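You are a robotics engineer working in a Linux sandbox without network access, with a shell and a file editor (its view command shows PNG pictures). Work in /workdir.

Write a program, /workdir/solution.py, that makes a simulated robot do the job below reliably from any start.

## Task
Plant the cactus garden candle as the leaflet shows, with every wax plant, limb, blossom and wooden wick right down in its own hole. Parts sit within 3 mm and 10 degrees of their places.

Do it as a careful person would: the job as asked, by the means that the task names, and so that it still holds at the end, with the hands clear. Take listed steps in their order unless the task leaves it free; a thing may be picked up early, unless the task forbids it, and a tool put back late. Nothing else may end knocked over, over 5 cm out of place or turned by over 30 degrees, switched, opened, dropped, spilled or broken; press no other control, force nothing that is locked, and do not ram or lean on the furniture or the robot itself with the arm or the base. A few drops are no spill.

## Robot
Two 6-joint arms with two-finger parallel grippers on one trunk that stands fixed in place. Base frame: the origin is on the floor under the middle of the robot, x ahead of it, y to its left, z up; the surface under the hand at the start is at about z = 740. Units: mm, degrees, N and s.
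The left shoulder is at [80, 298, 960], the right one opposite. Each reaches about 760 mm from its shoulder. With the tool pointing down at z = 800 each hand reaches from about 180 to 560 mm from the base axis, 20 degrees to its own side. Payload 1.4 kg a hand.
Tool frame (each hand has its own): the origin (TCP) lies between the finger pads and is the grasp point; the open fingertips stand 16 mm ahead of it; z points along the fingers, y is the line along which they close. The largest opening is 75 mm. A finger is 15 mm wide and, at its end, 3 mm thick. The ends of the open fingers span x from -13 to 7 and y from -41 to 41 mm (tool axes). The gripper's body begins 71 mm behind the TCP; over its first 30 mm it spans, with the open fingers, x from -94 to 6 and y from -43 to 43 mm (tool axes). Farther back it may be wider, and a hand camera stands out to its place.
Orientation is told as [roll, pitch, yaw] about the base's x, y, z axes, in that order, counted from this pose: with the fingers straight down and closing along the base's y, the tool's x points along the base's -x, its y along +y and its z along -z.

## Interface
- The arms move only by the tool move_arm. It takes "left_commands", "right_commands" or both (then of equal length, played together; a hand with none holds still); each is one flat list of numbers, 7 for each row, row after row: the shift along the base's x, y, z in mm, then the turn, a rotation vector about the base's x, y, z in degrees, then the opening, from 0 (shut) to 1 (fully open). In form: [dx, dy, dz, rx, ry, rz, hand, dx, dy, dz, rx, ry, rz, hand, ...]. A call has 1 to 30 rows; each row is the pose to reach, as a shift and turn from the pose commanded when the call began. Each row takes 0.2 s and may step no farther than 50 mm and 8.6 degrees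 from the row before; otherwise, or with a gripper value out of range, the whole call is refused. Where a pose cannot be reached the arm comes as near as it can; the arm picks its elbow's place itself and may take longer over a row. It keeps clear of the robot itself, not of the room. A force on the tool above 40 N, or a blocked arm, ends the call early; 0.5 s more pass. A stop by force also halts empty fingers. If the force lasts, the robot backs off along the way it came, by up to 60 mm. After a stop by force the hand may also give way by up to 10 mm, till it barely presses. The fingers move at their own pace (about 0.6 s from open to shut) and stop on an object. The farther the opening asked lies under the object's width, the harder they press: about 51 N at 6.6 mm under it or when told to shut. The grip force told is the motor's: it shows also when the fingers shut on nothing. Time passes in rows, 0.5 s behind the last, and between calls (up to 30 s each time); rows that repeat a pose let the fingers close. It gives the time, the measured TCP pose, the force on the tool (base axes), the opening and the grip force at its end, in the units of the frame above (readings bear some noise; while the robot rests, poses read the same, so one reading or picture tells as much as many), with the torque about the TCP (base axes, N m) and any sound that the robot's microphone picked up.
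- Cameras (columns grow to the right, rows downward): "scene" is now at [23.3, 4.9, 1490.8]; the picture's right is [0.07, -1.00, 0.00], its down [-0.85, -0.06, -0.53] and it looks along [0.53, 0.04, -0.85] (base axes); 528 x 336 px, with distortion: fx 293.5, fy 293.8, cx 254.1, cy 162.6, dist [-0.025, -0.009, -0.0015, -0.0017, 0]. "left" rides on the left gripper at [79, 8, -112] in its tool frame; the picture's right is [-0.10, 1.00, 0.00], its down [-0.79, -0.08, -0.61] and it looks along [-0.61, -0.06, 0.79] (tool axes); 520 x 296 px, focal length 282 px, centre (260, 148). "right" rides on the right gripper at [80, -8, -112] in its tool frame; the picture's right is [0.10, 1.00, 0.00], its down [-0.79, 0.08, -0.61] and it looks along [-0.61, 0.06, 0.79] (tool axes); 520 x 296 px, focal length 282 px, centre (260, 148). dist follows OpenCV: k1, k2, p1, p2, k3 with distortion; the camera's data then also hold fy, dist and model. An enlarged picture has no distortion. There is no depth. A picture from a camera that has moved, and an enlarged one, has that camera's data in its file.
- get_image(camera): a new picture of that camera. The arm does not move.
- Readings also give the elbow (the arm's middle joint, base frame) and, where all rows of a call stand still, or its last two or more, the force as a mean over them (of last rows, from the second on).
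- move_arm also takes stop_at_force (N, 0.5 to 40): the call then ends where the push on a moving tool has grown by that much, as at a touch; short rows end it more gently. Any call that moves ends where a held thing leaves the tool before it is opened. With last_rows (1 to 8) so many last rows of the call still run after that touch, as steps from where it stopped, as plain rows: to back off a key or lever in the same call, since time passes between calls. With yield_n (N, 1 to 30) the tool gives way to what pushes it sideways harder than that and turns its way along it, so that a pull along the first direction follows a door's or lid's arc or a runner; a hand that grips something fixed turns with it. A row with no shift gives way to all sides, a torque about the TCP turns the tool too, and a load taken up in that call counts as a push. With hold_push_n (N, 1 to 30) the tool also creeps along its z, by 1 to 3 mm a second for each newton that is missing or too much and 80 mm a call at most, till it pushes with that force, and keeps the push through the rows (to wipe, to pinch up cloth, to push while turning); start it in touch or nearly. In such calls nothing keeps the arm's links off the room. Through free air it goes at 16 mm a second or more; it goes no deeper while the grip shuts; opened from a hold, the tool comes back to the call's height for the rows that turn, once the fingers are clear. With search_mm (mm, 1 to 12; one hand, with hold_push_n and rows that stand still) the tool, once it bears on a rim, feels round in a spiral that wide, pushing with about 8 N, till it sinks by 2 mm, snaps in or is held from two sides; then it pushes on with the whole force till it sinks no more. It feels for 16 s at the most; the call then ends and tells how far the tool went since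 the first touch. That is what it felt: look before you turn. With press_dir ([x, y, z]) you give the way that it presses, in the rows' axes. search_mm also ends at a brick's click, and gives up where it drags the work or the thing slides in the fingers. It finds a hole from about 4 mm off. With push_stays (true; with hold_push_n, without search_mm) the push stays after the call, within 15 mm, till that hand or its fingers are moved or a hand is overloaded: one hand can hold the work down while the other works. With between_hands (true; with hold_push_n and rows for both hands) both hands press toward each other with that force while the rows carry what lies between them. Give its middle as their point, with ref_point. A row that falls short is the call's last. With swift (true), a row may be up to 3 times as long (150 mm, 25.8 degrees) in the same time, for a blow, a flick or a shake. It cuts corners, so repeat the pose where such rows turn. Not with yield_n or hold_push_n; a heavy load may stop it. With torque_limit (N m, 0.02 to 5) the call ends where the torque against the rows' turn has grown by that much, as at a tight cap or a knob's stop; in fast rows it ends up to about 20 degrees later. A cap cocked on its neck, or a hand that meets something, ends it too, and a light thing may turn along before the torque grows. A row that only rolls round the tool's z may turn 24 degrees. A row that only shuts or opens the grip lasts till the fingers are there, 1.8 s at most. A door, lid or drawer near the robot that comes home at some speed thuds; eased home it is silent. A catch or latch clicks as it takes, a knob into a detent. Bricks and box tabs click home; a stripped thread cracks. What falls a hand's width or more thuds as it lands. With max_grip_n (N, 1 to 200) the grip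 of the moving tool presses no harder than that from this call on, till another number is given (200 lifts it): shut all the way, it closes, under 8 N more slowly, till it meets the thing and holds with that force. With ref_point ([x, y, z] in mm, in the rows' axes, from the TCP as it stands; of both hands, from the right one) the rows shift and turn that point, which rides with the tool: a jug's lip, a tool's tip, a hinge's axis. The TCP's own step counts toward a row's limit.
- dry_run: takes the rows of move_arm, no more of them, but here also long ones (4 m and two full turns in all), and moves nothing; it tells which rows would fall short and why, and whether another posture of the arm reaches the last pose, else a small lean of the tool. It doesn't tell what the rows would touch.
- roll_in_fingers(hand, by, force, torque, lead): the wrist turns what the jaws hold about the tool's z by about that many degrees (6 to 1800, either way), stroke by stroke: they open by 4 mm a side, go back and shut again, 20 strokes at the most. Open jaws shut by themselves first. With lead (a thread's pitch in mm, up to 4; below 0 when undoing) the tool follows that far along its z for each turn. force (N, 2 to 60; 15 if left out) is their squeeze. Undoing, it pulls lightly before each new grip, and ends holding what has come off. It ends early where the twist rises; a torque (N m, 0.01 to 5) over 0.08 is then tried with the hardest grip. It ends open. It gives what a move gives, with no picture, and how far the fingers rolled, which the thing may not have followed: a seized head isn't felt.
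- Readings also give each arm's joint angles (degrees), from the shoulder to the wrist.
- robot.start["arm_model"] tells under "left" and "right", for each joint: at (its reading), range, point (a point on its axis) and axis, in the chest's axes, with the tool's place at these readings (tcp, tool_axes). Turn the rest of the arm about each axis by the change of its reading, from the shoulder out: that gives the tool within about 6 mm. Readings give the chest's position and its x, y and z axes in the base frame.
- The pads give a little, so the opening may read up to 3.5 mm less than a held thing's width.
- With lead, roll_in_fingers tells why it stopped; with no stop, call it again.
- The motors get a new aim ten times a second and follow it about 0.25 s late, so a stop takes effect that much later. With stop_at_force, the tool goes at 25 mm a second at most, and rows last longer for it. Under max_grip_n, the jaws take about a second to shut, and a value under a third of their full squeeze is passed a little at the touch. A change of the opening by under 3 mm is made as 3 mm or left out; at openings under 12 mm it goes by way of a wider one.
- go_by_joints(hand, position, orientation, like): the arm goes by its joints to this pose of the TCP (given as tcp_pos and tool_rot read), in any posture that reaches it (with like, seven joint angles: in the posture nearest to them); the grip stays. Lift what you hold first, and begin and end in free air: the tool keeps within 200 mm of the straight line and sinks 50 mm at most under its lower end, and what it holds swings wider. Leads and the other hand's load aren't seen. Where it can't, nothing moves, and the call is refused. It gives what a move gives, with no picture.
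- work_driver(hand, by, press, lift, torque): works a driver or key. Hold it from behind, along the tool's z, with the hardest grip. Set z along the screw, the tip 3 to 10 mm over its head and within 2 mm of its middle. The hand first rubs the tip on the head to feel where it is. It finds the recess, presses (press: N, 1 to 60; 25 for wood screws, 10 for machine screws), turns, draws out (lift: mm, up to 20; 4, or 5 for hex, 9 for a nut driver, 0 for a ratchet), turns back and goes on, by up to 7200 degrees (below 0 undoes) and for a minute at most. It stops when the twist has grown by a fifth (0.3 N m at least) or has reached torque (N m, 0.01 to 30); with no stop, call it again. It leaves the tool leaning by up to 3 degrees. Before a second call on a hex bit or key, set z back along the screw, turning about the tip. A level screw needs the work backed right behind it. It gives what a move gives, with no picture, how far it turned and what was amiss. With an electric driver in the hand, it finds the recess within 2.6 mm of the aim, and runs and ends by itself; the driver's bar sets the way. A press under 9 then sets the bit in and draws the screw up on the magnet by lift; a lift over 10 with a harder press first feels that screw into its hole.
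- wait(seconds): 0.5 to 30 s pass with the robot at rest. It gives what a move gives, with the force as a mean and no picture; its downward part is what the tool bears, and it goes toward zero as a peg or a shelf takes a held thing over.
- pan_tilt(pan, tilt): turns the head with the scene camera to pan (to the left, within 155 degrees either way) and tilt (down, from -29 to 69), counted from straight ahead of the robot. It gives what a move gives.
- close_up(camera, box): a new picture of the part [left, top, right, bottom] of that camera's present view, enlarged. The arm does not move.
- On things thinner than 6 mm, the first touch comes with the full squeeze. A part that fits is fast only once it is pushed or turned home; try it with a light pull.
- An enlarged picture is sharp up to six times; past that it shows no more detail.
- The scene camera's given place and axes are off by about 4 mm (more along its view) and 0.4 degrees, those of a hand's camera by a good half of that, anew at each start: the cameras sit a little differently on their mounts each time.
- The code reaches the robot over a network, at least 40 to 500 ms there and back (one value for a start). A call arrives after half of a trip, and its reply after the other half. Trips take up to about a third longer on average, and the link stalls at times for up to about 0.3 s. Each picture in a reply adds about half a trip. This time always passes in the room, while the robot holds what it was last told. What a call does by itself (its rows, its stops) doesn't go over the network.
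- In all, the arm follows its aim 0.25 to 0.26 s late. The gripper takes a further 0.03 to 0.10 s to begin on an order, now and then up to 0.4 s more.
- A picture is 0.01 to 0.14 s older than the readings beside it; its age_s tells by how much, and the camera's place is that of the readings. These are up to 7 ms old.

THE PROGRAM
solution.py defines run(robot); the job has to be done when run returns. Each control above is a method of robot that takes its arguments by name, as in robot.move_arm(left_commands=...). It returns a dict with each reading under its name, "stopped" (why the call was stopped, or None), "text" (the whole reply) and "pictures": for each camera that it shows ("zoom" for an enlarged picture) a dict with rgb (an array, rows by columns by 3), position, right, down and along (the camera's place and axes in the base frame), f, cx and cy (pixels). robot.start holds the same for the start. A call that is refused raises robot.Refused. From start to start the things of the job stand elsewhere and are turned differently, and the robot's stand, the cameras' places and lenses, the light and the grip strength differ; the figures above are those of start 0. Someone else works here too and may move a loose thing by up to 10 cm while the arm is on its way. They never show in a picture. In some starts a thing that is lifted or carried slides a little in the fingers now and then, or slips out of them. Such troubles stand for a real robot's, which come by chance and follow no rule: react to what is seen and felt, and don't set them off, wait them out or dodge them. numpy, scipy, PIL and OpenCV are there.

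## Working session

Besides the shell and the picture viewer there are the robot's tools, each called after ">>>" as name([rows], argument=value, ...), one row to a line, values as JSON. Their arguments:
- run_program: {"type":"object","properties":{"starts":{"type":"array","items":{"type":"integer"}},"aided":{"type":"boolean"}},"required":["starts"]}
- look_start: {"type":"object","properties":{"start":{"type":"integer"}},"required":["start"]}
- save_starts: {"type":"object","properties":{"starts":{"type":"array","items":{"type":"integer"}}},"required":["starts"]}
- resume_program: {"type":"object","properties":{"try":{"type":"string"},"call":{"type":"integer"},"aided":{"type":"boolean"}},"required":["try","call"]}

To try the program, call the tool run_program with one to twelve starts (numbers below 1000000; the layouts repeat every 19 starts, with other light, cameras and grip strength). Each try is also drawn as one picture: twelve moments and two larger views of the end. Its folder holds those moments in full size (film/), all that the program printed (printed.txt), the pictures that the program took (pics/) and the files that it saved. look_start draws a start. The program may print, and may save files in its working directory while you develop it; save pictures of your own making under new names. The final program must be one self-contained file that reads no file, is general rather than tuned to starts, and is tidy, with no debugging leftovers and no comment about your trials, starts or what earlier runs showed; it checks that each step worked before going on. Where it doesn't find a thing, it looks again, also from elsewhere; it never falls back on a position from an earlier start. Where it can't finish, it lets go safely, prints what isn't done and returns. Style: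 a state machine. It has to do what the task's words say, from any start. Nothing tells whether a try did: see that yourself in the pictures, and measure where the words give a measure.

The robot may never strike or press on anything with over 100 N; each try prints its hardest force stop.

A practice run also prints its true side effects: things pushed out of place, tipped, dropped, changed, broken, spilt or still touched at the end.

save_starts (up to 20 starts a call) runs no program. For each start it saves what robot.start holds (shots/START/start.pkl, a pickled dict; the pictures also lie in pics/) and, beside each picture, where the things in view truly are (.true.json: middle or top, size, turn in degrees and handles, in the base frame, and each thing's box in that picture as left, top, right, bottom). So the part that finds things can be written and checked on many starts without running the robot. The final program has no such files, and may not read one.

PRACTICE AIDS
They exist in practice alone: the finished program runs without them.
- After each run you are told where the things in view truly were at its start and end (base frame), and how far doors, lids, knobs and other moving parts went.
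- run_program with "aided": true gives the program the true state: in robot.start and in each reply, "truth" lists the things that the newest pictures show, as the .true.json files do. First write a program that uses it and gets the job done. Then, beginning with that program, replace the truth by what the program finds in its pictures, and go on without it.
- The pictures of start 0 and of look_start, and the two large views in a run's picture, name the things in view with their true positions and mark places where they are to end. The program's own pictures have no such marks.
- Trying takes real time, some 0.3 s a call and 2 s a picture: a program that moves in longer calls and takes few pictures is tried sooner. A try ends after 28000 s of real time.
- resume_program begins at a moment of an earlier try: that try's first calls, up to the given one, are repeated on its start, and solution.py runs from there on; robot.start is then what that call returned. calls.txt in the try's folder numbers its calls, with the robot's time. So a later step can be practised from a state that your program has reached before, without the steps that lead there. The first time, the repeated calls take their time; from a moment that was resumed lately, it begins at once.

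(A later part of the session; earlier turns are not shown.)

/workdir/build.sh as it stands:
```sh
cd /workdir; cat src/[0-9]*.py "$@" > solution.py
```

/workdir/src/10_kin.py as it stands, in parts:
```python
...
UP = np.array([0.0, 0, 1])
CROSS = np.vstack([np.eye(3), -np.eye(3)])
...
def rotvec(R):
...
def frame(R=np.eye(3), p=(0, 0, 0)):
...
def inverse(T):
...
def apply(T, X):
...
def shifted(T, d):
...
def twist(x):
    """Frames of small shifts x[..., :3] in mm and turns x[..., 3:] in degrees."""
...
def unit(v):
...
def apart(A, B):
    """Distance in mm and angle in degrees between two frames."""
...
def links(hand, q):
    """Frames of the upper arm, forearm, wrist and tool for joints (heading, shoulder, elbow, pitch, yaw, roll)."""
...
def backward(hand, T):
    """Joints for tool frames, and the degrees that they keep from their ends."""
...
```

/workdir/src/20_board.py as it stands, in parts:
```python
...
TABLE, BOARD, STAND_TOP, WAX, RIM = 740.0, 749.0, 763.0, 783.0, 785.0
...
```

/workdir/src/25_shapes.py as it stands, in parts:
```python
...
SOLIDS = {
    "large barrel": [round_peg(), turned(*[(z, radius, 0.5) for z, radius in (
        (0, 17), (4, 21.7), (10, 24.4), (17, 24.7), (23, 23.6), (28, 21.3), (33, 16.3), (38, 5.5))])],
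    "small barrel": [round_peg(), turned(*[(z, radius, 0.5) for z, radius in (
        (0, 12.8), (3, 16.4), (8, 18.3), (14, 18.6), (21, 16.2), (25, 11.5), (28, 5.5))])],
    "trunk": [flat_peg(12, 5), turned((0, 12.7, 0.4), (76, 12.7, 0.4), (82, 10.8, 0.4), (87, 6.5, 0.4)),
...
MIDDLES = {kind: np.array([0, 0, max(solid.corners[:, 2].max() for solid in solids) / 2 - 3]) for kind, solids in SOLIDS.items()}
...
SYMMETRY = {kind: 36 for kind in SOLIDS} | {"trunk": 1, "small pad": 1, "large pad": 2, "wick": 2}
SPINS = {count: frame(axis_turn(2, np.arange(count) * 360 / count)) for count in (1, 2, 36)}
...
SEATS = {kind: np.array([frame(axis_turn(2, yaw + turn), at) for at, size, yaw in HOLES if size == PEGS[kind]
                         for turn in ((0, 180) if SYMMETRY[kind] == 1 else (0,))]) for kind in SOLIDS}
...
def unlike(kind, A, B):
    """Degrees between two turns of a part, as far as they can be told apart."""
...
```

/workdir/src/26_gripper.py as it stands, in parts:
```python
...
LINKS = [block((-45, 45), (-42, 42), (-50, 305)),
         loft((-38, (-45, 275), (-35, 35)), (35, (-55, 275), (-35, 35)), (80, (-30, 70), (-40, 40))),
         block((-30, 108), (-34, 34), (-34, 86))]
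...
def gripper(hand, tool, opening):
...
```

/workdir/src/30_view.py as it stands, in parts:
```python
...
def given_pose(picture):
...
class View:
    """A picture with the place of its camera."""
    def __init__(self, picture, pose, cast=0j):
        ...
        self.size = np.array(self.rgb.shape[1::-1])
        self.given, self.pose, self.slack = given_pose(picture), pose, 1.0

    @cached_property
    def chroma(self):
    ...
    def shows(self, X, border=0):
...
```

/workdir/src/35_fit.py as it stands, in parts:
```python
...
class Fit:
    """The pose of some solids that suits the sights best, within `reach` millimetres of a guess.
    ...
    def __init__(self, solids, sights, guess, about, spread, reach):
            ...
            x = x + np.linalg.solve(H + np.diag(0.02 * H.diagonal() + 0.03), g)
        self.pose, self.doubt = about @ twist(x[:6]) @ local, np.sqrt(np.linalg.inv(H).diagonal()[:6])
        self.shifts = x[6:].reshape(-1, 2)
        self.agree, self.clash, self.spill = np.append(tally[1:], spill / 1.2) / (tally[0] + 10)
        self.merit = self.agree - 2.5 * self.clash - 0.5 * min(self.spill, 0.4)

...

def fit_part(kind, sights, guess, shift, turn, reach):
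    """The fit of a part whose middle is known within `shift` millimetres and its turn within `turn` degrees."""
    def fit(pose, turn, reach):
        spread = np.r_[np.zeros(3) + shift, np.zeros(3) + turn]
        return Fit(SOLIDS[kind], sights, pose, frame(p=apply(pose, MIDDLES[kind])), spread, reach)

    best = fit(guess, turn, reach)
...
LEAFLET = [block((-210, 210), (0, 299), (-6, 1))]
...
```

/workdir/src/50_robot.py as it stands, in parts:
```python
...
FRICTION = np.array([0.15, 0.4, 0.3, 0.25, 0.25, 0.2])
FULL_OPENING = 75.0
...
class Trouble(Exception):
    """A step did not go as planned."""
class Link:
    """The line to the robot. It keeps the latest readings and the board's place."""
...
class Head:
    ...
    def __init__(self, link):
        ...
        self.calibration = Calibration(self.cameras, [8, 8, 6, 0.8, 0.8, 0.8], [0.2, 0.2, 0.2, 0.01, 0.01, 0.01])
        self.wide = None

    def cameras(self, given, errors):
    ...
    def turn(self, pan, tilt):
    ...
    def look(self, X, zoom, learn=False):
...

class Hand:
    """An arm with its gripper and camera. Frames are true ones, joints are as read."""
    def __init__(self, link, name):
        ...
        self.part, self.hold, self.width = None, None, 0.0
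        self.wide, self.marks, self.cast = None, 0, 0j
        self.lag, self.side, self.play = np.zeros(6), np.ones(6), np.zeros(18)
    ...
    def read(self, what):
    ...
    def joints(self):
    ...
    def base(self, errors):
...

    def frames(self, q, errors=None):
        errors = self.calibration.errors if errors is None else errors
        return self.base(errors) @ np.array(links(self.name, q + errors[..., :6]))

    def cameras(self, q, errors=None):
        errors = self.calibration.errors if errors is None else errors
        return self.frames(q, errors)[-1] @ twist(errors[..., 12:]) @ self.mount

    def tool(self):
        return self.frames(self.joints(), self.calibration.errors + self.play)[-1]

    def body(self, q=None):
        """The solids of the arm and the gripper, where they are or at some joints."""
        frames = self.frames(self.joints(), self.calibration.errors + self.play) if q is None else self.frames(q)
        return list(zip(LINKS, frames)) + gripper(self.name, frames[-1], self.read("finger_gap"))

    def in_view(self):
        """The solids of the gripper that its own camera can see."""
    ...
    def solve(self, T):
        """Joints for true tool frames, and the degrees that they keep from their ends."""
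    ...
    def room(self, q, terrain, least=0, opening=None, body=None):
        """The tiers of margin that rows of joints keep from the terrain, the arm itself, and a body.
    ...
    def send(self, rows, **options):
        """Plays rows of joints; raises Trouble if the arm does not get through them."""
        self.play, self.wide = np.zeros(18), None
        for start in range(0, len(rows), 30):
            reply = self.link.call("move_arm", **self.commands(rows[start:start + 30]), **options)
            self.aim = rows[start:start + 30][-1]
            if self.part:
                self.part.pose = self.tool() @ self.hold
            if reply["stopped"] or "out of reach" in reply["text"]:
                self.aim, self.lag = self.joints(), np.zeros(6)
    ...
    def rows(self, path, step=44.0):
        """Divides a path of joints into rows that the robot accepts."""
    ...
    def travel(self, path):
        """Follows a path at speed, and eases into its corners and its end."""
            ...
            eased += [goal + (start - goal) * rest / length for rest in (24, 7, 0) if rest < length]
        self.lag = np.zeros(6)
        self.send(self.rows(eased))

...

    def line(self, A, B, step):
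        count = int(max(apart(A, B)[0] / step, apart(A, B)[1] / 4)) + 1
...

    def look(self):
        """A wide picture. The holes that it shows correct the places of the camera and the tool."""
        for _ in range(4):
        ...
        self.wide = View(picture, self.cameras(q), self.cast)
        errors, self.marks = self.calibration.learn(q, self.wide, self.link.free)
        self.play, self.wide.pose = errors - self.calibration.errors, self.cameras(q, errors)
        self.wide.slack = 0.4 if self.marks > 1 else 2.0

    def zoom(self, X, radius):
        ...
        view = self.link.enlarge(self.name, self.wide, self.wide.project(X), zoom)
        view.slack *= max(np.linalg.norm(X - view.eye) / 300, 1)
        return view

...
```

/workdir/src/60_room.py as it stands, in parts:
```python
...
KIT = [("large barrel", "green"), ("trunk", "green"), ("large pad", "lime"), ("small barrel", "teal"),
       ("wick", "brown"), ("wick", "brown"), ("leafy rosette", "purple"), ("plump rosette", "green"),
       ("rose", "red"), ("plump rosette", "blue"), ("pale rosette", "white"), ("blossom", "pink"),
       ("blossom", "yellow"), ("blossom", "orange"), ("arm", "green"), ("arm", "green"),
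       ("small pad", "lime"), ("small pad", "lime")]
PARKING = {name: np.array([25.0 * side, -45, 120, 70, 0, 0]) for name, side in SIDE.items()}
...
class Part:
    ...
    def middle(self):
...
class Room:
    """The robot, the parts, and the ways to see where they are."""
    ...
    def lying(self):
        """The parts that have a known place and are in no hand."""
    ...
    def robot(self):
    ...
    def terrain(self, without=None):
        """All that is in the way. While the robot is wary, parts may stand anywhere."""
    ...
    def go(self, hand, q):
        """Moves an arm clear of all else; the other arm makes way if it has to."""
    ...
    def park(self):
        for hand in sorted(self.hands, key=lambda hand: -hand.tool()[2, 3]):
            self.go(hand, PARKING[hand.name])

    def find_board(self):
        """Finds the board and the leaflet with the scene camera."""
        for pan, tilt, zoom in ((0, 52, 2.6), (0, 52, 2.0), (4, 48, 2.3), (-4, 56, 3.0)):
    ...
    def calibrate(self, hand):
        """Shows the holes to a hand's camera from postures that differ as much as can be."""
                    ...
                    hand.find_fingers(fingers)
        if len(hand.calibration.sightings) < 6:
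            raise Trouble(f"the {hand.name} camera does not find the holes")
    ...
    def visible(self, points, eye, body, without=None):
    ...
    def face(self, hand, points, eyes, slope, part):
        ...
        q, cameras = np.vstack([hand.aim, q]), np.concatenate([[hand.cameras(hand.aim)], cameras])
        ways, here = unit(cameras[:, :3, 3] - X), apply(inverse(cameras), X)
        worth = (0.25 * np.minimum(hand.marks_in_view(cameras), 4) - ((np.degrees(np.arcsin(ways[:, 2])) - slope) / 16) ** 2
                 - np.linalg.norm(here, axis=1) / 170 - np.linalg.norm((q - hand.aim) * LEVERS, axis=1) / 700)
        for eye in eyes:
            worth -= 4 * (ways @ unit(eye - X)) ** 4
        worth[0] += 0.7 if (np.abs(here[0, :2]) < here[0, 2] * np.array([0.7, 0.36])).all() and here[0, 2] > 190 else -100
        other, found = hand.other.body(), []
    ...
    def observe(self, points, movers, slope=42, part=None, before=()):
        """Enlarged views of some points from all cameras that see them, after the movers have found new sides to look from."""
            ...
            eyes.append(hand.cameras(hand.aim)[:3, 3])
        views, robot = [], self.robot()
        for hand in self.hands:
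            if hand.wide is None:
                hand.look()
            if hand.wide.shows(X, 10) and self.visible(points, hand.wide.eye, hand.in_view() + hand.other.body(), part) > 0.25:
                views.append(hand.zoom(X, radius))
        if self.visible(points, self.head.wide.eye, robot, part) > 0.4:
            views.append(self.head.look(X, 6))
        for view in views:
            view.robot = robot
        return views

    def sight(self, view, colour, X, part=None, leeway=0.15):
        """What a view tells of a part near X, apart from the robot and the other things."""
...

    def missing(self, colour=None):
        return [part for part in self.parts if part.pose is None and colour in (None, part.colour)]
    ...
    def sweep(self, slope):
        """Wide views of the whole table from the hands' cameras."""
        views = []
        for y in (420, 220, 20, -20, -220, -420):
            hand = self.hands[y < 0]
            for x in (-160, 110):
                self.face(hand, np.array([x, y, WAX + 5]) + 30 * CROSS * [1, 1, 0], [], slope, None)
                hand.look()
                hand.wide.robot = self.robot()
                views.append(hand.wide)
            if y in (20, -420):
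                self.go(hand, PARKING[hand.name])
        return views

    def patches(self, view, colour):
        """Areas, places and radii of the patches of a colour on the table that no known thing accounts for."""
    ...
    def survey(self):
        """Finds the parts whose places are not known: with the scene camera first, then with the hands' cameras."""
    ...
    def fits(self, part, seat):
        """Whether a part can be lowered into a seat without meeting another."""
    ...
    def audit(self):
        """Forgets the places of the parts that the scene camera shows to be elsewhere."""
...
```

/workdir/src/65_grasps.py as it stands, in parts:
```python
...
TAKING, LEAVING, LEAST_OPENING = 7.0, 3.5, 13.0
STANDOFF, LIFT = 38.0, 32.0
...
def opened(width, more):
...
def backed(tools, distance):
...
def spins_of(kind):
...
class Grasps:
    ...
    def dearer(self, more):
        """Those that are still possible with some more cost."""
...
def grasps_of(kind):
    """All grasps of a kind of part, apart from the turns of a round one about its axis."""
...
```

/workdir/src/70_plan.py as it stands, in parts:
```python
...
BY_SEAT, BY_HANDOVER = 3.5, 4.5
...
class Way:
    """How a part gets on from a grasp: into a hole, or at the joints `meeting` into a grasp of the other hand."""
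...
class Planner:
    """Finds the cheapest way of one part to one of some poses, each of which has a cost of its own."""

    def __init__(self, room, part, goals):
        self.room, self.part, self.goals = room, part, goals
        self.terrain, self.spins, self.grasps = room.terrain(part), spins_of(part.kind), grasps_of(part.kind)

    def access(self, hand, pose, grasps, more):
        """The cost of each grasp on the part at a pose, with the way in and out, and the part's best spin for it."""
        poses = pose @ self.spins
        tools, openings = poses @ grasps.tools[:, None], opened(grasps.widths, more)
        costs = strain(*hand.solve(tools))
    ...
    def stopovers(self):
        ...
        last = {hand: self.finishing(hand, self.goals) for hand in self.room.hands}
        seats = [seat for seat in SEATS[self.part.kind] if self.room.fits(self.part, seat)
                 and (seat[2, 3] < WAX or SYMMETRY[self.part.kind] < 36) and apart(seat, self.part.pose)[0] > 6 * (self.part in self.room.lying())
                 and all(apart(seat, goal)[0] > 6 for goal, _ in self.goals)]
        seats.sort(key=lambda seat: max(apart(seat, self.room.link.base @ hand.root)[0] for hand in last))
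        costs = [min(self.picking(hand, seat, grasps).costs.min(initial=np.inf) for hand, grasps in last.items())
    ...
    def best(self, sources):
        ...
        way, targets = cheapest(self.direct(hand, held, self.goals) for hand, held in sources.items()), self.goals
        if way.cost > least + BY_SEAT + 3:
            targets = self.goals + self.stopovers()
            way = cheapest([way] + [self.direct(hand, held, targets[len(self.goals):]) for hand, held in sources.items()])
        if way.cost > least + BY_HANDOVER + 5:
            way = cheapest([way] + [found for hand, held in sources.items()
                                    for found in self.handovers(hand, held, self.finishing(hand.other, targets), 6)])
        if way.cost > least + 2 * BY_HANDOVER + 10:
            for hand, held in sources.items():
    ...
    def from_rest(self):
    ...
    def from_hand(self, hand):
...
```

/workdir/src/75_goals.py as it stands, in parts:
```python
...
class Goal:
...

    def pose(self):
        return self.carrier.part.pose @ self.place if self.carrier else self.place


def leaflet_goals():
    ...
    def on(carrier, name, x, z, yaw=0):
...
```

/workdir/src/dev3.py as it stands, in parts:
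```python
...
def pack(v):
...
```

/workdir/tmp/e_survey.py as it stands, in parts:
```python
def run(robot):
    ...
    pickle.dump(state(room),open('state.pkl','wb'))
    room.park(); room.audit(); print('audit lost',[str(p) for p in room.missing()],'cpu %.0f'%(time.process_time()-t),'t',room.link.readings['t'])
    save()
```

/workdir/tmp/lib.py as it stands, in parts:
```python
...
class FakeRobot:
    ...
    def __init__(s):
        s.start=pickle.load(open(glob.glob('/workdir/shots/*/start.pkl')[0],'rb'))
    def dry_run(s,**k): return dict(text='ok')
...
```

```bash
cd /workdir; cat > tmp/g.py <<'EOF'
import pickle,numpy as np
np.set_printoptions(precision=2,suppress=True,linewidth=190,floatmode='fixed',sign=' ')
D=pickle.load(open('runs/026_start0/glide.pkl','rb'))
R=[x for x in D if x[0]=='ramp']
for k in range(8):
    e=np.array([x[4] for x in R if x[1]==k]); d=np.array([x[3] for x in R if x[1]==k])
    print(k,'mean',e.mean(0),'sd',e.std(0))
for x in R[:12]+R[36:48]: print(x[1],x[2],x[3],x[4])
EOF
python3 tmp/g.py; sed -n 1,12p runs/026_start0/calls.txt | cut -c1-200
```

```text
0 mean [ 0.02 -0.19  0.24 -0.17  0.13 -0.03] sd [ 0.17  0.25  0.13  0.11  0.15  0.20]
1 mean [ 0.04 -0.01  0.30 -0.33  0.04  0.12] sd [ 0.17  0.38  0.28  0.34  0.32  0.18]
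2 mean [ 0.17  0.07 -0.05 -0.01 -0.05 -0.02] sd [ 0.15  0.41  0.36  0.25  0.21  0.22]
3 mean [ 0.59  1.95  0.91 -0.66  2.11  0.73] sd [ 0.59  1.90  0.78  1.33  2.24  0.77]
4 mean [ 0.18 -0.01  0.14 -0.14 -0.10  0.00] sd [ 0.16  0.31  0.24  0.25  0.24  0.22]
5 mean [ 0.25  0.20 -0.11 -0.10 -0.18 -0.08] sd [ 0.11  0.36  0.25  0.30  0.22  0.25]
6 mean [ 0.18 -0.00  0.14 -0.18 -0.04  0.20] sd [ 0.15  0.39  0.31  0.29  0.29  0.18]
7 mean [ 0.15  0.26 -0.14 -0.03  0.02  0.14] sd [ 0.16  0.28  0.20  0.23  0.23  0.20]
0 0.03 [-1 -1 -1 -1 -1  1] [-0.10 -0.46  0.15 -0.24  0.18 -0.07]
0 0.06 [ 1  1 -1  1  1 -1] [ 0.20 -0.04  0.26 -0.29 -0.16  0.01]
0 0.12 [ 1  1 -1  1  1  1] [ 0.19 -0.10  0.15 -0.20  0.10 -0.04]
0 0.25 [ 1 -1  1 -1  1  1] [ 0.19 -0.36  0.15 -0.01  0.01  0.32]
0 0.03 [-1 -1 -1 -1  1  1] [ 0.03 -0.16  0.02 -0.05 -0.12  0.10]
0 0.06 [-1  1  1 -1  1  1] [-0.22  0.07  0.40 -0.17  0.38  0.18]
0 0.12 [ 1  1  1 -1  1 -1] [ 0.08  0.06  0.35 -0.25  0.24 -0.28]
0 0.25 [-1 -1  1  1 -1 -1] [-0.35 -0.49  0.29 -0.00  0.13 -0.41]
0 0.03 [-1  1 -1 -1  1  1] [-0.01  0.17  0.08 -0.19  0.14  0.02]
0 0.06 [-1 -1  1 -1  1 -1] [-0.02 -0.58  0.47 -0.35  0.31 -0.20]
0 0.12 [ 1  1  1 -1  1 -1] [ 0.12  0.05  0.27 -0.22  0.20 -0.19]
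0 0.25 [ 1 -1  1 -1  1  1] [ 0.16 -0.47  0.35 -0.06  0.13  0.17]
3 0.03 [-1  1  1  1  1  1] [-0.01  0.38 -0.59  0.34 -0.10  0.20]
3 0.06 [ 1  1  1  1  1 -1] [ 0.28 -0.35  1.16 -0.86 -0.22 -0.09]
3 0.12 [-1  1 -1  1  1 -1] [-0.07  0.11 -0.39  0.32  0.12 -0.06]
3 0.25 [ 1  1  1  1  1  1] [ 0.18  0.21  0.32 -0.41  0.23  0.05]
3 0.03 [ 1  1  1  1 -1 -1] [ 0.20  0.07  0.83 -0.74  0.04 -0.13]
3 0.06 [ 1  1 -1  1 -1 -1] [ 0.42  0.73  0.37 -0.03  0.54  0.10]
3 0.12 [ 1  1  1  1  1 -1] [ 0.95  1.70  1.29  1.25  2.13  0.80]
3 0.25 [-1  1  1 -1  1  1] [ 0.10  3.45  1.36  1.03  2.79  1.24]
3 0.03 [ 1  1 -1 -1  1 -1] [ 1.37  3.94  1.77 -1.87  3.85  1.18]
3 0.06 [ 1  1 -1 -1  1 -1] [ 1.61  4.40  1.47 -2.58  5.44  1.73]
3 0.12 [ 1  1 -1 -1 -1 -1] [ 1.52  4.72  1.49 -3.25  5.99  1.82]
3 0.25 [-1 -1  1  1 -1  1] [ 0.57  3.99  1.86 -1.18  4.57  1.89]
1 2.2 s move_arm
2 4.3 s move_arm
3 6.9 s move_arm
4 8.1 s move_arm
5 9.4 s move_arm
6 16.0 s move_arm
7 21.4 s move_arm
8 24.1 s move_arm
9 25.7 s move_arm
10 27.1 s move_arm
11 33.7 s move_arm
12 38.0 s move_arm
```

```bash
cd /workdir
python3 - <<'EOF'
import re
p='src/50_robot.py'; s=open(p).read()
s=s.replace('''    def frames(self, q, errors=None):
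        errors = self.calibration.errors if errors is None else errors
        return self.base(errors) @ np.array(links(self.name, q + errors[..., :6]))

    def cameras(self, q, errors=None):
        errors = self.calibration.errors if errors is None else errors
        return self.frames(q, errors)[-1] @ twist(errors[..., 12:]) @ self.mount

    def tool(self):
        return self.frames(self.joints(), self.calibration.errors + self.play)[-1]

    def body(self, q=None):
        """The solids of the arm and the gripper, where they are or at some joints."""
        frames = self.frames(self.joints(), self.calibration.errors + self.play) if q is None else self.frames(q)
        return list(zip(LINKS, frames)) + gripper(self.name, frames[-1], self.read("finger_gap"))
''','''    def errors(self):
        """The arm's lasting errors, and those that the last pictures showed in its present posture."""
        return self.calibration.errors + self.play

    def frames(self, q, errors=None):
        errors = self.errors() if errors is None else errors
        return self.base(errors) @ np.array(links(self.name, q + errors[..., :6]))

    def cameras(self, q, errors=None):
        errors = self.errors() if errors is None else errors
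        return self.frames(q, errors)[-1] @ twist(errors[..., 12:]) @ self.mount

    def tool(self):
        return self.frames(self.joints())[-1]

    def body(self):
        frames = self.frames(self.joints())
        return list(zip(LINKS, frames)) + gripper(self.name, frames[-1], self.read("finger_gap"))

    def carry(self):
        """Keeps the pose of a held part up with the tool."""
        if self.part:
            self.part.pose = self.tool() @ self.hold

    def mend(self, shift):
        """Takes in that the tool truly lies by a shift from where it was thought to be."""
        self.play[6:9] += shift @ self.link.base[:3, :3]
        self.wide.pose = shifted(self.wide.pose, shift)
        self.carry()
''')
s=s.replace('''        errors = self.calibration.errors
        q, margin = backward(self.name, inverse(self.base(errors)) @ T)''','''        errors = self.errors()
        q, margin = backward(self.name, inverse(self.base(errors)) @ T)''')
s=s.replace('''        self.play, self.wide = np.zeros(18), None
        for start''','''        self.wide = None
        for start''')
s=s.replace('''            if self.part:
                self.part.pose = self.tool() @ self.hold
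            if reply["stopped"]''','''            self.carry()
            if reply["stopped"]''')
s=s.replace('''        self.lag = np.zeros(6)
        self.send(self.rows(eased))''','''        self.lag, self.play = np.zeros(6), np.zeros(18)
        self.send(self.rows(eased))''')
a=s.index('    def line(self'); b=s.index('    def look(self):\n        """A wide')
s=s[:a]+'''    def glide(self, shift, step=4.0):
        """Shifts the tool along a straight line, each joint led by as much as its friction holds it back."""
        start, count = self.joints(), int(np.linalg.norm(shift) / step) + 1
        line, margins = self.solve(shifted(np.array([self.tool()] * (count + 1)), np.linspace(0, shift, count + 1)))
        line = line[np.minimum.accumulate(margins) > 0]
        if len(line) > 1:
            lag = np.where(np.abs(line[-1] - start) > 0.15, np.sign(line[-1] - start) * FRICTION, self.aim - start)
            self.send(self.rows([(self.aim + start + lag) / 2, *(line + lag)]))

    def creep(self, T, start, fresh=False):
        """Comes to T slowly from the shift `start`, each joint turning one known way, so that its friction repeats.

        It learns from each try, and gives the shift that is left.
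        """
        goal, margin = self.solve(T)
        if margin < 0:
            raise Trouble(f"the {self.name} arm does not reach there")
        back = self.solve(shifted(T, start))[0] - goal
        if fresh:
            self.side = np.sign(np.where(np.abs(back) > 0.12, back, self.joints() - goal + 1e-9))
            self.lag = -self.side * FRICTION
        shares = (0.5, 1, 1, 0.7, 0.5, 0.35, 0.25, 0.17, 0.1, 0.05, 0)[int(fresh):]
        self.send(self.rows([goal + self.lag + share * (back + 3 * self.side * FRICTION) for share in shares]))
        self.lag += 0.85 * np.clip(goal - self.joints(), -0.5, 0.5)
        return T[:3, 3] - self.tool()[:3, 3]

    def grip(self, opening, **options):
        if opening != self.opening:
            self.opening = float(opening)
            self.send([self.aim], **options)

'''+s[b:]
s=s.replace('''        self.play, self.wide.pose = errors - self.calibration.errors, self.cameras(q, errors)
        self.wide.slack = 0.4 if self.marks > 1 else 2.0
''','''        if marks:
            self.play = errors - self.calibration.errors
        self.wide.pose, self.wide.slack = self.cameras(q), 0.4 if marks else 2.0
        self.carry()
''').replace("errors, self.marks = self.calibration.learn","errors, marks = self.calibration.learn").replace("self.wide, self.marks, self.cast = None, 0, 0j","self.wide, self.cast = None, 0j")
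s=s.replace('''        view.slack *= max(np.linalg.norm(X - view.eye) / 300, 1)
''','''        view.hand, view.slack = self, view.slack * max(np.linalg.norm(X - view.eye) / 300, 1)
''')
open(p,'w').write(s)

p='src/30_view.py'; s=open(p).read()
s=s.replace('''        self.given, self.pose, self.slack = given_pose(picture), pose, 1.0
''','''        self.given, self.pose, self.slack = given_pose(picture), pose, 1.0
        self.hand, self.robot = None, []
''')
open(p,'w').write(s)

p='src/35_fit.py'; s=open(p).read()
s=s.replace('''        self.pose, self.doubt = about @ twist(x[:6]) @ local, np.sqrt(np.linalg.inv(H).diagonal()[:6])
        self.shifts = x[6:].reshape(-1, 2)
''','''        self.pose, self.shifts = about @ twist(x[:6]) @ local, x[6:].reshape(-1, 2)
        self.slacks = np.sqrt(np.linalg.inv(H).diagonal()[6:]).reshape(-1, 2).max(1)
''')
s=s.replace('''def fit_part(kind, sights, guess, shift, turn, reach):
    """The fit of a part whose middle is known within `shift` millimetres and its turn within `turn` degrees."""
    def fit(pose, turn, reach):
        spread = np.r_[np.zeros(3) + shift, np.zeros(3) + turn]
        return Fit(SOLIDS[kind], sights, pose, frame(p=apply(pose, MIDDLES[kind])), spread, reach)
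''','''def fit_part(kind, sights, guess, shift, turn, reach, about=None):
    """The fit of a part that is known within `shift` millimetres and `turn` degrees, about its middle or another frame."""
    def fit(pose, turn, reach):
        spread = np.r_[np.zeros(3) + shift, np.zeros(3) + turn]
        return Fit(SOLIDS[kind], sights, pose, frame(p=apply(pose, MIDDLES[kind])) if about is None else about, spread, reach)
''')
open(p,'w').write(s)
EOF
grep -n "marks\b" src/*.py | head -20; grep -n "\.body(.\+)" src/[0-9]*.py | grep -v "body()" | head
```

```text
src/35_fit.py:317:    """The frame of the leaflet, which leans behind the trough, from the larger marks of its print."""
src/50_robot.py:288:        errors, marks = self.calibration.learn(q, self.wide, self.link.free)
src/50_robot.py:289:        if marks:
src/50_robot.py:291:        self.wide.pose, self.wide.slack = self.cameras(q), 0.4 if marks else 2.0
src/60_room.py:96:        marks = hand.marks_in_view(cameras)
src/60_room.py:97:        good = np.flatnonzero((marks > 6) & (hand.frames(q)[-1][:, 2, 3] > 885))
src/60_room.py:99:        q, cameras, marks = q[good], cameras[good], marks[good]
src/60_room.py:100:        steepest = (marks - 25 * cameras[:, 2, 2] - np.abs(q[:, 4:]).sum(1) / 10).argmax()
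src/60_room.py:103:            chosen.append((cdist(q * [2, 1, 1, 1, 1, 0.6], q[chosen] * [2, 1, 1, 1, 1, 0.6]).min(1) + marks).argmax())
src/dev2.py:29:            h.travel([q]); v=h.look(); print(v.marks,end=' ')
```

```bash
cd /workdir; python3 - <<'EOF'
p='src/50_robot.py'; s=open(p).read()
s=s.replace('''        shares = (0.5, 1, 1, 0.7, 0.5, 0.35, 0.25, 0.17, 0.1, 0.05, 0)[int(fresh):]
''','''        shares = (1, 1, 0.7, 0.5, 0.35, 0.25, 0.17, 0.1, 0.05, 0)
''')
s=s.replace('''    def grip(self, opening, **options):''','''    def creep_on(self, T):
        """Goes on from a creep to T, as slowly and with the same lead; gives the shift that is left."""
        count = int(apart(T, self.tool())[0] / 1.2) + 2
        self.send(self.rows(np.linspace(self.aim, self.solve(T)[0] + self.lag, count + 1)[1:]))
        return T[:3, 3] - self.tool()[:3, 3]

    def grip(self, opening, **options):''')
open(p,'w').write(s)

p='src/60_room.py'; s=open(p).read()
s=s.replace('''        views, robot = [], self.robot()
        for hand in self.hands:
            if hand.wide is None:
                hand.look()
            if hand.wide.shows(X, 10) and self.visible(points, hand.wide.eye, hand.in_view() + hand.other.body(), part) > 0.25:
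                views.append(hand.zoom(X, radius))
        if self.visible(points, self.head.wide.eye, robot, part) > 0.4:
            views.append(self.head.look(X, 6))
        for view in views:
            view.robot = robot
        return views
''','''        views = []
        for hand in movers if before else self.hands:
            if hand.wide is None and View.faces(hand.cameras(hand.aim), X):
                hand.look()
            if (hand.wide and hand.wide.shows(X, 10)
                    and self.visible(points, hand.wide.eye, hand.in_view() + hand.other.body(), part) > 0.25):
                views.append(hand.zoom(X, radius))
        if all(view.hand for view in before) and self.visible(points, self.head.wide.eye, self.robot(), part) > 0.4:
            views.append(self.head.look(X, 6))
        for view in views:
            view.robot = self.robot()
        return views
''')
s=s.replace('''    def missing(self, colour=None):''','''    def refit(self, part, views, shift, turn, reach=5, about=None):
        """Fits a part near its known pose, and mends the places of the views and their hands by what the fit shows."""
        sights = [self.sight(view, part.colour, part.middle(), part) for view in views]
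        fit = fit_part(part.kind, sights, part.pose, shift, turn, reach, about) if views else None
        if not fit or fit.agree < 0.1 + 2.5 * fit.clash:
            return False
        for view, miss, slack in zip(views, fit.shifts, fit.slacks):
            way = -view.pose[:3, :2] @ miss
            if view.hand and view.hand.wide and apart(view.hand.wide.given, view.given)[0] < 1:
                view.hand.mend(way)
            view.pose, view.slack = shifted(view.pose, way), max(slack, 0.3)
            view.robot = [(solid, shifted(pose, way)) for solid, pose in view.robot]
        part.pose = fit.pose
        for hand in self.hands:
            if hand.part is part:
                hand.hold = inverse(hand.tool()) @ fit.pose
        return True

    def missing(self, colour=None):''')
s=s.replace("View.faces(hand.cameras(hand.aim), X)","in_sight(hand.cameras(hand.aim), X, 0.95)")
s=s.replace('''        ways, here = unit(cameras[:, :3, 3] - X), apply(inverse(cameras), X)
''','''        ways, distances = unit(cameras[:, :3, 3] - X), np.linalg.norm(cameras[:, :3, 3] - X, axis=1)
''').replace("- np.linalg.norm(here, axis=1) / 170 -","- distances / 170 -")
s=s.replace("worth[0] += 0.7 if (np.abs(here[0, :2]) < here[0, 2] * np.array([0.7, 0.36])).all() and here[0, 2] > 190 else -100","worth[0] += 0.7 if in_sight(cameras[0], X, 0.72) and distances[0] > 190 else -100")
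open(p,'w').write(s)

p='src/50_robot.py'; s=open(p).read()
s=s.replace('''class Hand:''','''def in_sight(camera, X, share):
    """Whether a place lies within a share of the field of a hand's camera."""
    Y = apply(inverse(camera), X)
    return (np.abs(Y[:2]) < share * Y[2] * np.array([0.92, 0.52])).all()


class Hand:''')
open(p,'w').write(s)

p='src/70_plan.py'; s=open(p).read()
s=s.replace('''        seats = [seat for seat in SEATS[self.part.kind] if self.room.fits(self.part, seat)
                 and (seat[2, 3] < WAX or SYMMETRY[self.part.kind] < 36) and apart(seat, self.part.pose)[0] > 6 * (self.part in self.room.lying())
                 and all(apart(seat, goal)[0] > 6 for goal, _ in self.goals)]
''','''        barred = [goal for goal, _ in self.goals] + [self.part.pose] * (self.part in self.room.lying())
        seats = [seat for seat in SEATS[self.part.kind] if seat[2, 3] < WAX and self.room.fits(self.part, seat)
                 and not any(same_place(self.part.kind, seat, pose, 6, 30) for pose in barred)]
''')
s=s.replace("least + BY_SEAT + 3","least + BY_SEAT + 2").replace("least + BY_HANDOVER + 5","least + BY_HANDOVER + 4").replace("least + 2 * BY_HANDOVER + 10","least + 2 * BY_HANDOVER + 6")
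open(p,'w').write(s)

p='src/25_shapes.py'; s=open(p).read()
s+='''

def same_place(kind, A, B, distance, degrees):
    return np.linalg.norm(A[:3, 3] - B[:3, 3]) < distance and unlike(kind, A[:3, :3], B[:3, :3]) < degrees
'''
open(p,'w').write(s)
EOF
cat > tmp/q.py <<'EOF'
exec(open('tmp/lib.py').read())
for k in ('trunk','large pad','small pad','wick'): print(k,SEATS[k][:,:3,3])
EOF
python3 tmp/q.py
```

```text
trunk [[  30.    5.  783.]
 [  30.    5.  783.]
 [  30.  -94.  783.]
 [  30.  -94.  783.]
 [  40. -200.  763.]
 [  40. -200.  763.]
 [  40.  275.  763.]
 [  40.  275.  763.]]
large pad [[  30.    5.  783.]
 [  30.  -94.  783.]
 [  40. -200.  763.]
 [  40.  275.  763.]]
small pad [[-55. 200. 763.]
 [-55. 200. 763.]
 [-55. 275. 763.]
 [-55. 275. 763.]]
wick [[   2.   55.  783.]
 [   2.  -48.  783.]
 [-150. -275.  763.]
 [-150. -350.  763.]]
```

```bash
cd /workdir; cat > src/80_job.py <<'EOF'


GRIP_FORCE = 15.0
ATTEMPTS = 5


def peg_length(part):
    return -SOLIDS[part.kind][0].corners[:, 2].min()


class Job:
    """The state machine. Each state is a method that gives the next one."""

    def __init__(self, robot):
        self.room, self.goals = Room(robot), leaflet_goals()
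        self.goal, self.part, self.way = None, None, None
        self.moves, self.troubles, self.inspections = 0, 0, 0

    def run(self):
        state = self.get_ready
        while state:
            try:
                state = state()
            except (Trouble, self.room.link.robot.Refused) as trouble:
                print(f"{self.part or 'start'}: {trouble}")
                state = self.recover

    # -- states
    def get_ready(self):
        for hand in self.room.hands:
            hand.grip(FULL_OPENING)
            hand.travel([PARKING[hand.name]])
        self.room.find_board()
        for hand in self.room.hands:
            self.room.calibrate(hand)
            self.room.go(hand, PARKING[hand.name])
        return self.take_stock

    def take_stock(self):
        self.room.park()
        self.room.audit()
        self.room.survey()
        for goal in self.goals:
            if goal.part and not (goal.ready() and goal.holds(goal.part.pose, 6, 20)):
                goal.part = None
        return self.choose

    def choose(self):
        loose = [part for part in self.room.lying() if all(goal.part is not part for goal in self.goals)]
        waiting = [goal for goal in self.goals if not goal.part and goal.ready() and goal.failures < ATTEMPTS]
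        if not waiting:
            return self.finish
        self.goal = min(waiting, key=lambda goal: (goal.step, goal.failures))
        ways = [(self.planner(part).from_rest(), part) for part in loose if str(part) == self.goal.name]
        self.way, self.part = min(ways, key=lambda entry: entry[0].cost, default=(Way(), None))
        if self.way.hand is None:
            self.goal.failures += 1
            return self.choose
        return self.pick

    def pick(self):
        hand = self.way.hand
        if not self.seize(hand, self.way.grasp, self.way.width):
            self.part.pose = None
            return self.take_stock
        hand.glide(LIFT * UP)
        return self.check_hold

    def check_hold(self):
        hand = self.holder()
        planned, views = hand.hold, self.room.observe(self.part.points(), [], part=self.part)
        if not self.refit_held(views, 3, 8):
            raise Trouble("it is not seen in the fingers")
        if same_place(self.part.kind, planned, hand.hold, 3, 8):
            hand.hold = planned
        hand.carry()
        return self.plan_on

    def plan_on(self):
        self.way = self.planner(self.part).from_hand(self.holder())
        if self.way.hand is None:
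            raise Trouble("it cannot be planted from this grasp")
        return self.hand_over if self.way.target is None else self.line_up

    def hand_over(self):
        giver = self.holder()
        self.room.go(giver, self.way.meeting)
        if not self.seize(giver.other, self.way.next_grasp, self.way.next_width):
            raise Trouble("it is not seen between the hands")
        self.let_go(giver)
        return self.check_hold

    def line_up(self):
        hand, room = self.holder(), self.room
        room.go(hand, hand.solve(self.tool_over(LIFT))[0])
        hand.creep(self.tool_over(peg_length(self.part) + 7), 6 * UP, fresh=True)
        views = self.look_at_seat([hand.other])
        views += self.look_at_seat([hand.other], views)
        self.find_seat(views)
        if not self.refit_held(views, 3, 7):
            raise Trouble("it is not seen over its hole")
        return self.insert

    def insert(self):
        hand, peg = self.holder(), peg_length(self.part)
        for _ in range(5):
            if np.linalg.norm(hand.creep(self.tool_over(peg + 2), 6 * UP)[:2]) < 0.7:
                break
        hand.creep(self.tool_over(peg - 1.5), 6 * UP)
        if hand.creep_on(self.tool_over(peg - 5))[2] < -3.5:
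            raise Trouble("its peg has missed the hole")
        for _ in range(3):
            if hand.creep_on(self.tool_over(-0.7))[2] > -1.7:
                break
            hand.lag += hand.solve(self.tool_over(-1.5))[0] - hand.solve(self.tool_over(-0.7))[0]
        views = self.look_at_seat([])
        if not self.refit_held(views, 2, 5) or not same_place(self.part.kind, self.part.pose, self.seat(), 4, 10):
            raise Trouble("it has not gone into its hole")
        return self.release

    def release(self):
        seat = self.seat()
        self.let_go(self.holder())
        self.part.pose = seat
        if not self.room.refit(self.part, self.look_at_seat([]), 2, 5):
            self.part.pose = None
        elif same_place(self.part.kind, self.part.pose, seat, 2.5, 9):
            self.part.pose = seat
            if self.goal.holds(seat, 3, 10):
                self.goal.part = self.part
                print(f"{self.part}: planted")
        return self.take_stock

    def recover(self):
        self.troubles += 1
        if self.goal:
            self.goal.failures += 1
        if self.troubles > 25:
            return None
        hand = self.holder()
        if hand and hand.read("finger_gap") > hand.width / 2 - 1.5:
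            if self.goal.failures >= ATTEMPTS:
                return None
            hand.glide(20 * UP)
            return self.check_hold
        if hand:
            hand.part, self.part.pose = None, None
            hand.glide(20 * UP)
        return self.take_stock

    def finish(self):
        self.room.park()
        for goal in self.goals:
            if not goal.part:
                print(f"Not done: the {goal.name} is not planted.")

    # -- what the states share
    def holder(self):
        return next((hand for hand in self.room.hands if hand.part), None)

    def planner(self, part):
        return Planner(self.room, part, self.goal.poses(part.kind), self.goal.failures)

    def seat(self):
        """The pose that the held part is to get, which follows the part that it is set on."""
        return self.way.target

    def tool_over(self, height):
        return shifted(self.seat(), height * UP) @ inverse(self.holder().hold)

    def look_at_seat(self, movers, before=()):
        points = np.vstack([self.part.points(), apply(self.seat(), np.repeat(CROSS * [25, 25, 0], 4, axis=0))])
        return self.room.observe(points, movers, 20, self.part, before)

    def find_seat(self, views):
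        """Mends the views by a planted part near the seat, and the seat by the part that it is on."""
        X = self.way.target[:3, 3]
        if self.goal.carrier and self.goal.holds(self.way.target, 3, 10):
            carrier = self.goal.carrier.part
            before = carrier.pose
            if not self.room.refit(carrier, views, 0.3, np.array([1, 1, 2]), about=frame(p=before[:3, 3])):
                raise Trouble(f"the {carrier} is not seen")
            self.way.target = shifted(self.way.target, apply(carrier.pose @ inverse(before), X) - X)

    def refit_held(self, views, shift, turn):
        hand = self.holder()
        about = frame(hand.tool()[:3, :3], apply(hand.tool(), [0, 0, 8]))
        slack = min([view.slack for view in views if view.hand is hand], default=2.0)
        return self.room.refit(self.part, views, np.array([shift, slack + 0.5, shift]), np.array([0.6, 1, 0.6]) * turn, 2 * shift, about)

    def seize(self, hand, grasp, width):
        """Closes a hand on the part, unless that is not seen where it was thought to be."""
        room, part = self.room, self.part
        hand.grip(opened(width, TAKING))
        room.go(hand, hand.solve(backed(part.pose @ grasp, STANDOFF))[0])
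        before, tool = part.pose, part.pose @ grasp
        start = -10 * tool[:3, 2]
        hand.creep(backed(tool, STANDOFF - 10), start, fresh=True)
        views = room.observe(part.points(), [], part=part)
        found = self.refit_held(views, 2, 5) if hand.other.part else room.refit(part, views, np.array([1.5, 1.5, 0.8]), 4)
        if not found or not same_place(part.kind, part.pose, before, 7, 12):
            hand.glide(start)
            return False
        tool = frame(tool[:3, :3], (part.pose @ grasp)[:3, 3])
        for _ in range(3):
            if np.linalg.norm(hand.creep(tool, start)) < 1.5:
                break
        hand.grip(0, max_grip_n=GRIP_FORCE)
        if not -6 < hand.read("finger_gap") - width < 4:
            hand.grip(opened(width, TAKING))
            hand.glide(-STANDOFF * tool[:3, 2])
            raise Trouble("the fingers have not closed on it")
        hand.part, hand.hold, hand.width = part, inverse(grasp), width
        return True

    def let_go(self, hand):
        """Opens a hand as far as there is room, and draws it back along its fingers."""
        tool, openings = hand.tool(), opened(hand.width, np.array([LEAVING, 5.5, 8, 11, 15]))
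        q = hand.solve(backed(tool, 0))[0]
        clear = hand.room(np.array([q] * len(openings)), self.room.terrain(), 0, openings) > 0
        hand.part = None
        hand.grip(openings[max(np.argmin(np.append(clear, False)) - 1, 0)])
        hand.glide(-STANDOFF * tool[:3, 2])


def run(robot):
    Job(robot).run()
EOF
python3 - <<'EOF'
p='/workdir/src/75_goals.py'; s=open(p).read()
s=s.replace('''    def pose(self):
        return self.carrier.part.pose @ self.place if self.carrier else self.place
''','''    def ready(self):
        return not self.carrier or self.carrier.part is not None

    def poses(self, kind):
        """The pose that the leaflet shows and, at a cost, one that looks the same."""
        pose = self.carrier.part.pose @ self.place if self.carrier else self.place
        return [(pose, 0.0)] + [(pose @ SPINS[2][1], 12.0)] * (SYMMETRY[kind] == 2)

    def holds(self, pose, distance, degrees):
        kind = dict((f"{colour} {kind}", kind) for kind, colour in KIT)[self.name]
        return pose is not None and same_place(kind, pose, self.poses(kind)[0][0], distance, degrees)
''')
open(p,'w').write(s)
p='/workdir/src/70_plan.py'; s=open(p).read()
s=s.replace('''    """Finds the cheapest way of one part to one of some poses, each of which has a cost of its own."""

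    def __init__(self, room, part, goals):
        self.room, self.part, self.goals = room, part, goals
        self.terrain, self.spins, self.grasps = room.terrain(part), spins_of(part.kind), grasps_of(part.kind)
''','''    """Finds the cheapest way of one part to one of some poses, each of which has a cost of its own.

    After failures the costs of the grasps are shuffled, so that other ones get their turn.
    """

    def __init__(self, room, part, goals, failures):
        self.room, self.part, self.goals = room, part, goals
        self.terrain, self.spins, grasps = room.terrain(part), spins_of(part.kind), grasps_of(part.kind)
        self.grasps = grasps.dearer(3.0 * failures * np.random.default_rng(failures).random(len(grasps)) ** 0.5)
''')
open(p,'w').write(s)
p='/workdir/src/60_room.py'; s=open(p).read()
s=s.replace('''            self.go(hand, PARKING[hand.name])

    def find_board''','''            self.go(hand, PARKING[hand.name])
            hand.grip(FULL_OPENING)

    def find_board''')
open(p,'w').write(s)
EOF
cat > src/dev4.py <<'EOF'


# ---- dev harness: logging of states, fits and creeps; checkpoints for resume
import copy
TRACE=open('trace.txt','w'); CALLS=[0]; FITS=[]; T0=time.time()
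def note(*a):
    print(*a,file=TRACE,flush=True)
_call=Link.call
def call(self,name,**k):
    CALLS[0]+=1; r=_call(self,name,**k)
    if 'truth' in r: self.truth=r['truth']
    if name=='move_arm' and (r['stopped'] or 'sound' in r['text'] or 'thud' in r['text'] or 'click' in r['text']): note('   !!',r['text'][:300].replace('\n',' | '))
    return r
Link.call=call
def rel(A,B):
    D=inverse(A)@B; return '%s %s'%(D[:3,3].round(1),np.degrees(rotvec(D[:3,:3])).round(1))
_fit_part=fit_part; LAST=[None]
def fit_part(*a,**k):
    LAST[0]=_fit_part(*a,**k); return LAST[0]
_refit=Room.refit
def refit(self,part,views,*a,**k):
    before=part.pose; packed=[pack(v) for v in views]; others=[(p.kind,p.colour,p.pose) for p in self.parts]; sl=[v.slack for v in views]
    for d in packed: d['hand']=d['hand'].name if d['hand'] else None
    ok=_refit(self,part,views,*a,**k); f=LAST[0]
    if not views: note('   refit NO VIEWS'); return ok
    D=f.pose@inverse(before)
    note('   refit#%d %s %s agree %.2f clash %.2f spill %.2f moved'%(len(FITS),part,ok,f.agree,f.clash,f.spill),(f.pose[:3,3]-before[:3,3]).round(1),np.degrees(rotvec(D[:3,:3])).round(1),
         ' '.join('%s(%.1f)%s'%(v.hand.name[0] if v.hand else 's',s,m.round(1)) for v,s,m in zip(views,sl,f.shifts)))
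    FITS.append(1); os.makedirs('fits',exist_ok=True)
    for d in packed: d['rgb']=cv2.imencode('.png',d['rgb'])[1]
    pickle.dump(dict(views=packed,part=self.parts.index(part),before=before,after=f.pose,shifts=f.shifts,parts=others,args=a,kw=k,leaflet=self.leaflet[0][1],ok=ok),open('fits/%03d.pkl'%(len(FITS)-1),'wb'))
    return ok
Room.refit=refit
def wrap(cls,name):
    f=getattr(cls,name)
    def g(self,*a,**k):
        r=f(self,*a,**k); note('   ',self.name[0],name,r.round(1) if r is not None else a[0],'gap',self.read('finger_gap') if name=='grip' else '','F',self.read('wrist_force')); return r
    setattr(cls,name,g)
wrap(Hand,'creep'); wrap(Hand,'creep_on')
_grip=Hand.grip
def grip(self,o,**k):
    _grip(self,o,**k)
    if o==0: note('    closed',self.name,self.read('finger_gap'),self.read('gripper_force'))
Hand.grip=grip
def light(v):
    w=View.__new__(View); w.f,w.centre,w.pose,w.given,w.size,w.cast,w.slack=v.f,v.centre,v.pose,v.given,v.size,v.cast,v.slack; return w.__dict__
def heavy(d):
    w=View.__new__(View); w.__dict__.update(d); return w
def calstate(c): return dict(errors=c.errors,doubt=c.doubt,sightings=[(r,light(v),X,s) for r,v,X,s in c.sightings])
def setcal(c,d): c.errors,c.doubt,c.sightings=d['errors'],d['doubt'],[(r,heavy(v),X,s) for r,v,X,s in d['sightings']]
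def checkpoint(job,name):
    r=job.room; idx=lambda p: None if p is None else r.parts.index(p)
    S=state(r); S.update(calls=CALLS[0],name=name,free=r.link.free,readings={k:v for k,v in r.link.readings.items() if k not in('pictures','truth')},tools=r.link.tools,
        headcal=calstate(r.head.calibration),wide=light(r.head.wide),goals=[(idx(g.part),g.failures) for g in job.goals],goal=job.goals.index(job.goal) if job.goal else None,part=idx(job.part),
        way=job.way and dict(job.way.__dict__,hand=job.way.hand and job.way.hand.name),
        more={h.name:dict(cal=calstate(h.calibration),part=idx(h.part),**{k:getattr(h,k) for k in('opening','hold','width','cast','lag','side','play')}) for h in r.hands})
    os.makedirs('cp',exist_ok=True); pickle.dump(S,open('cp/%d.pkl'%CALLS[0],'wb'))
def restore(robot,path):
    S=pickle.load(open(path,'rb')); robot_start=robot.start
    class Shim:
        Refused=robot.Refused; start=pickle.load(open(glob.glob('/workdir/shots/*/start.pkl')[0],'rb'))
    job=Job(Shim()); r=job.room; r.link.robot=robot; r.link.readings=S['readings']; r.link.tools=S['tools']; r.link.base=S['base']; r.link.free=S['free']; r.wary=False
    r.leaflet=[(LEAFLET[0],S['leaflet'])]; setcal(r.head.calibration,S['headcal']); r.head.wide=heavy(S['wide']); CALLS[0]=S['calls']
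    P=lambda k: None if k is None else r.parts[k]
    for p,(T,m) in zip(r.parts,S['parts']): p.pose,p.merit=T,m
    for h in r.hands:
        d=S['hands'][h.name]; h.mount,h.given_mount,h.aim=d['mount'],d['given'],d['aim']; m=dict(S['more'][h.name]); setcal(h.calibration,m.pop('cal')); h.part=P(m.pop('part')); h.__dict__.update(m)
    for g,(k,f) in zip(job.goals,S['goals']): g.part,g.failures=P(k),f
    job.goal=None if S['goal'] is None else job.goals[S['goal']]; job.part=P(S['part'])
    if S['way']: job.way=Way(**dict(S['way'],hand=next((h for h in r.hands if h.name==S['way']['hand']),None)))
    return job,S['name']
def lean(T): return np.degrees(np.arccos(-T[2,2]))
def drive(job,name,stop=lambda job,name:False):
    state=getattr(job,name); t0=time.process_time()
    while state and not stop(job,state.__name__):
        name=state.__name__
        if name in('choose','line_up','hand_over'): checkpoint(job,name)
        w=job.way; extra=''
        if name=='pick': extra='%s %s cost %.1f lean %.0f w %.0f at %s tilt %.0f'%(job.part,w.hand.name,w.cost,lean(job.part.pose@w.grasp),w.width,job.part.pose[:3,3].round(0),np.degrees(np.arccos(job.part.pose[2,2].clip(-1,1))))
        if name=='line_up': extra='cost %.1f lean %.0f to %s'%(w.cost,lean(w.target@w.grasp),w.target[:3,3].round(0))
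        if name=='hand_over': extra='cost %.1f w %.0f'%(w.cost,w.next_width)
        note('%s @%d t%.0f cpu%.0f'%(name,CALLS[0],job.room.link.readings['t'],time.process_time()-t0),extra)
        try: state=state()
        except (Trouble,job.room.link.robot.Refused) as trouble:
            note('   TROUBLE',trouble); print(job.part,name,trouble,'@',CALLS[0]); state=job.recover
    print('planted',sum(g.part is not None for g in job.goals),'missing',[g.name for g in job.goals if not g.part],'real %.0f cpu %.0f'%(time.time()-T0,time.process_time()-t0))
_print=print
def print(*a,**k):
    if 'file' in k or not str(a[0]).endswith(': planted'): _print(*a,**k)
def run(robot):
    path=open('/workdir/tmp/resume.txt').read().strip() if robot.start['t']>1 else None
    job,name=restore(robot,path) if path else (Job(robot),'get_ready')
    drive(job,name,STOP)
EOF
cat > tmp/e.py <<'EOF'
def STOP(job,name): return job.troubles>5
EOF
sh build.sh src/dev3.py src/dev4.py tmp/e.py; python3 -c "import solution"; rm -f trace.txt
```

```text
(no output)
```

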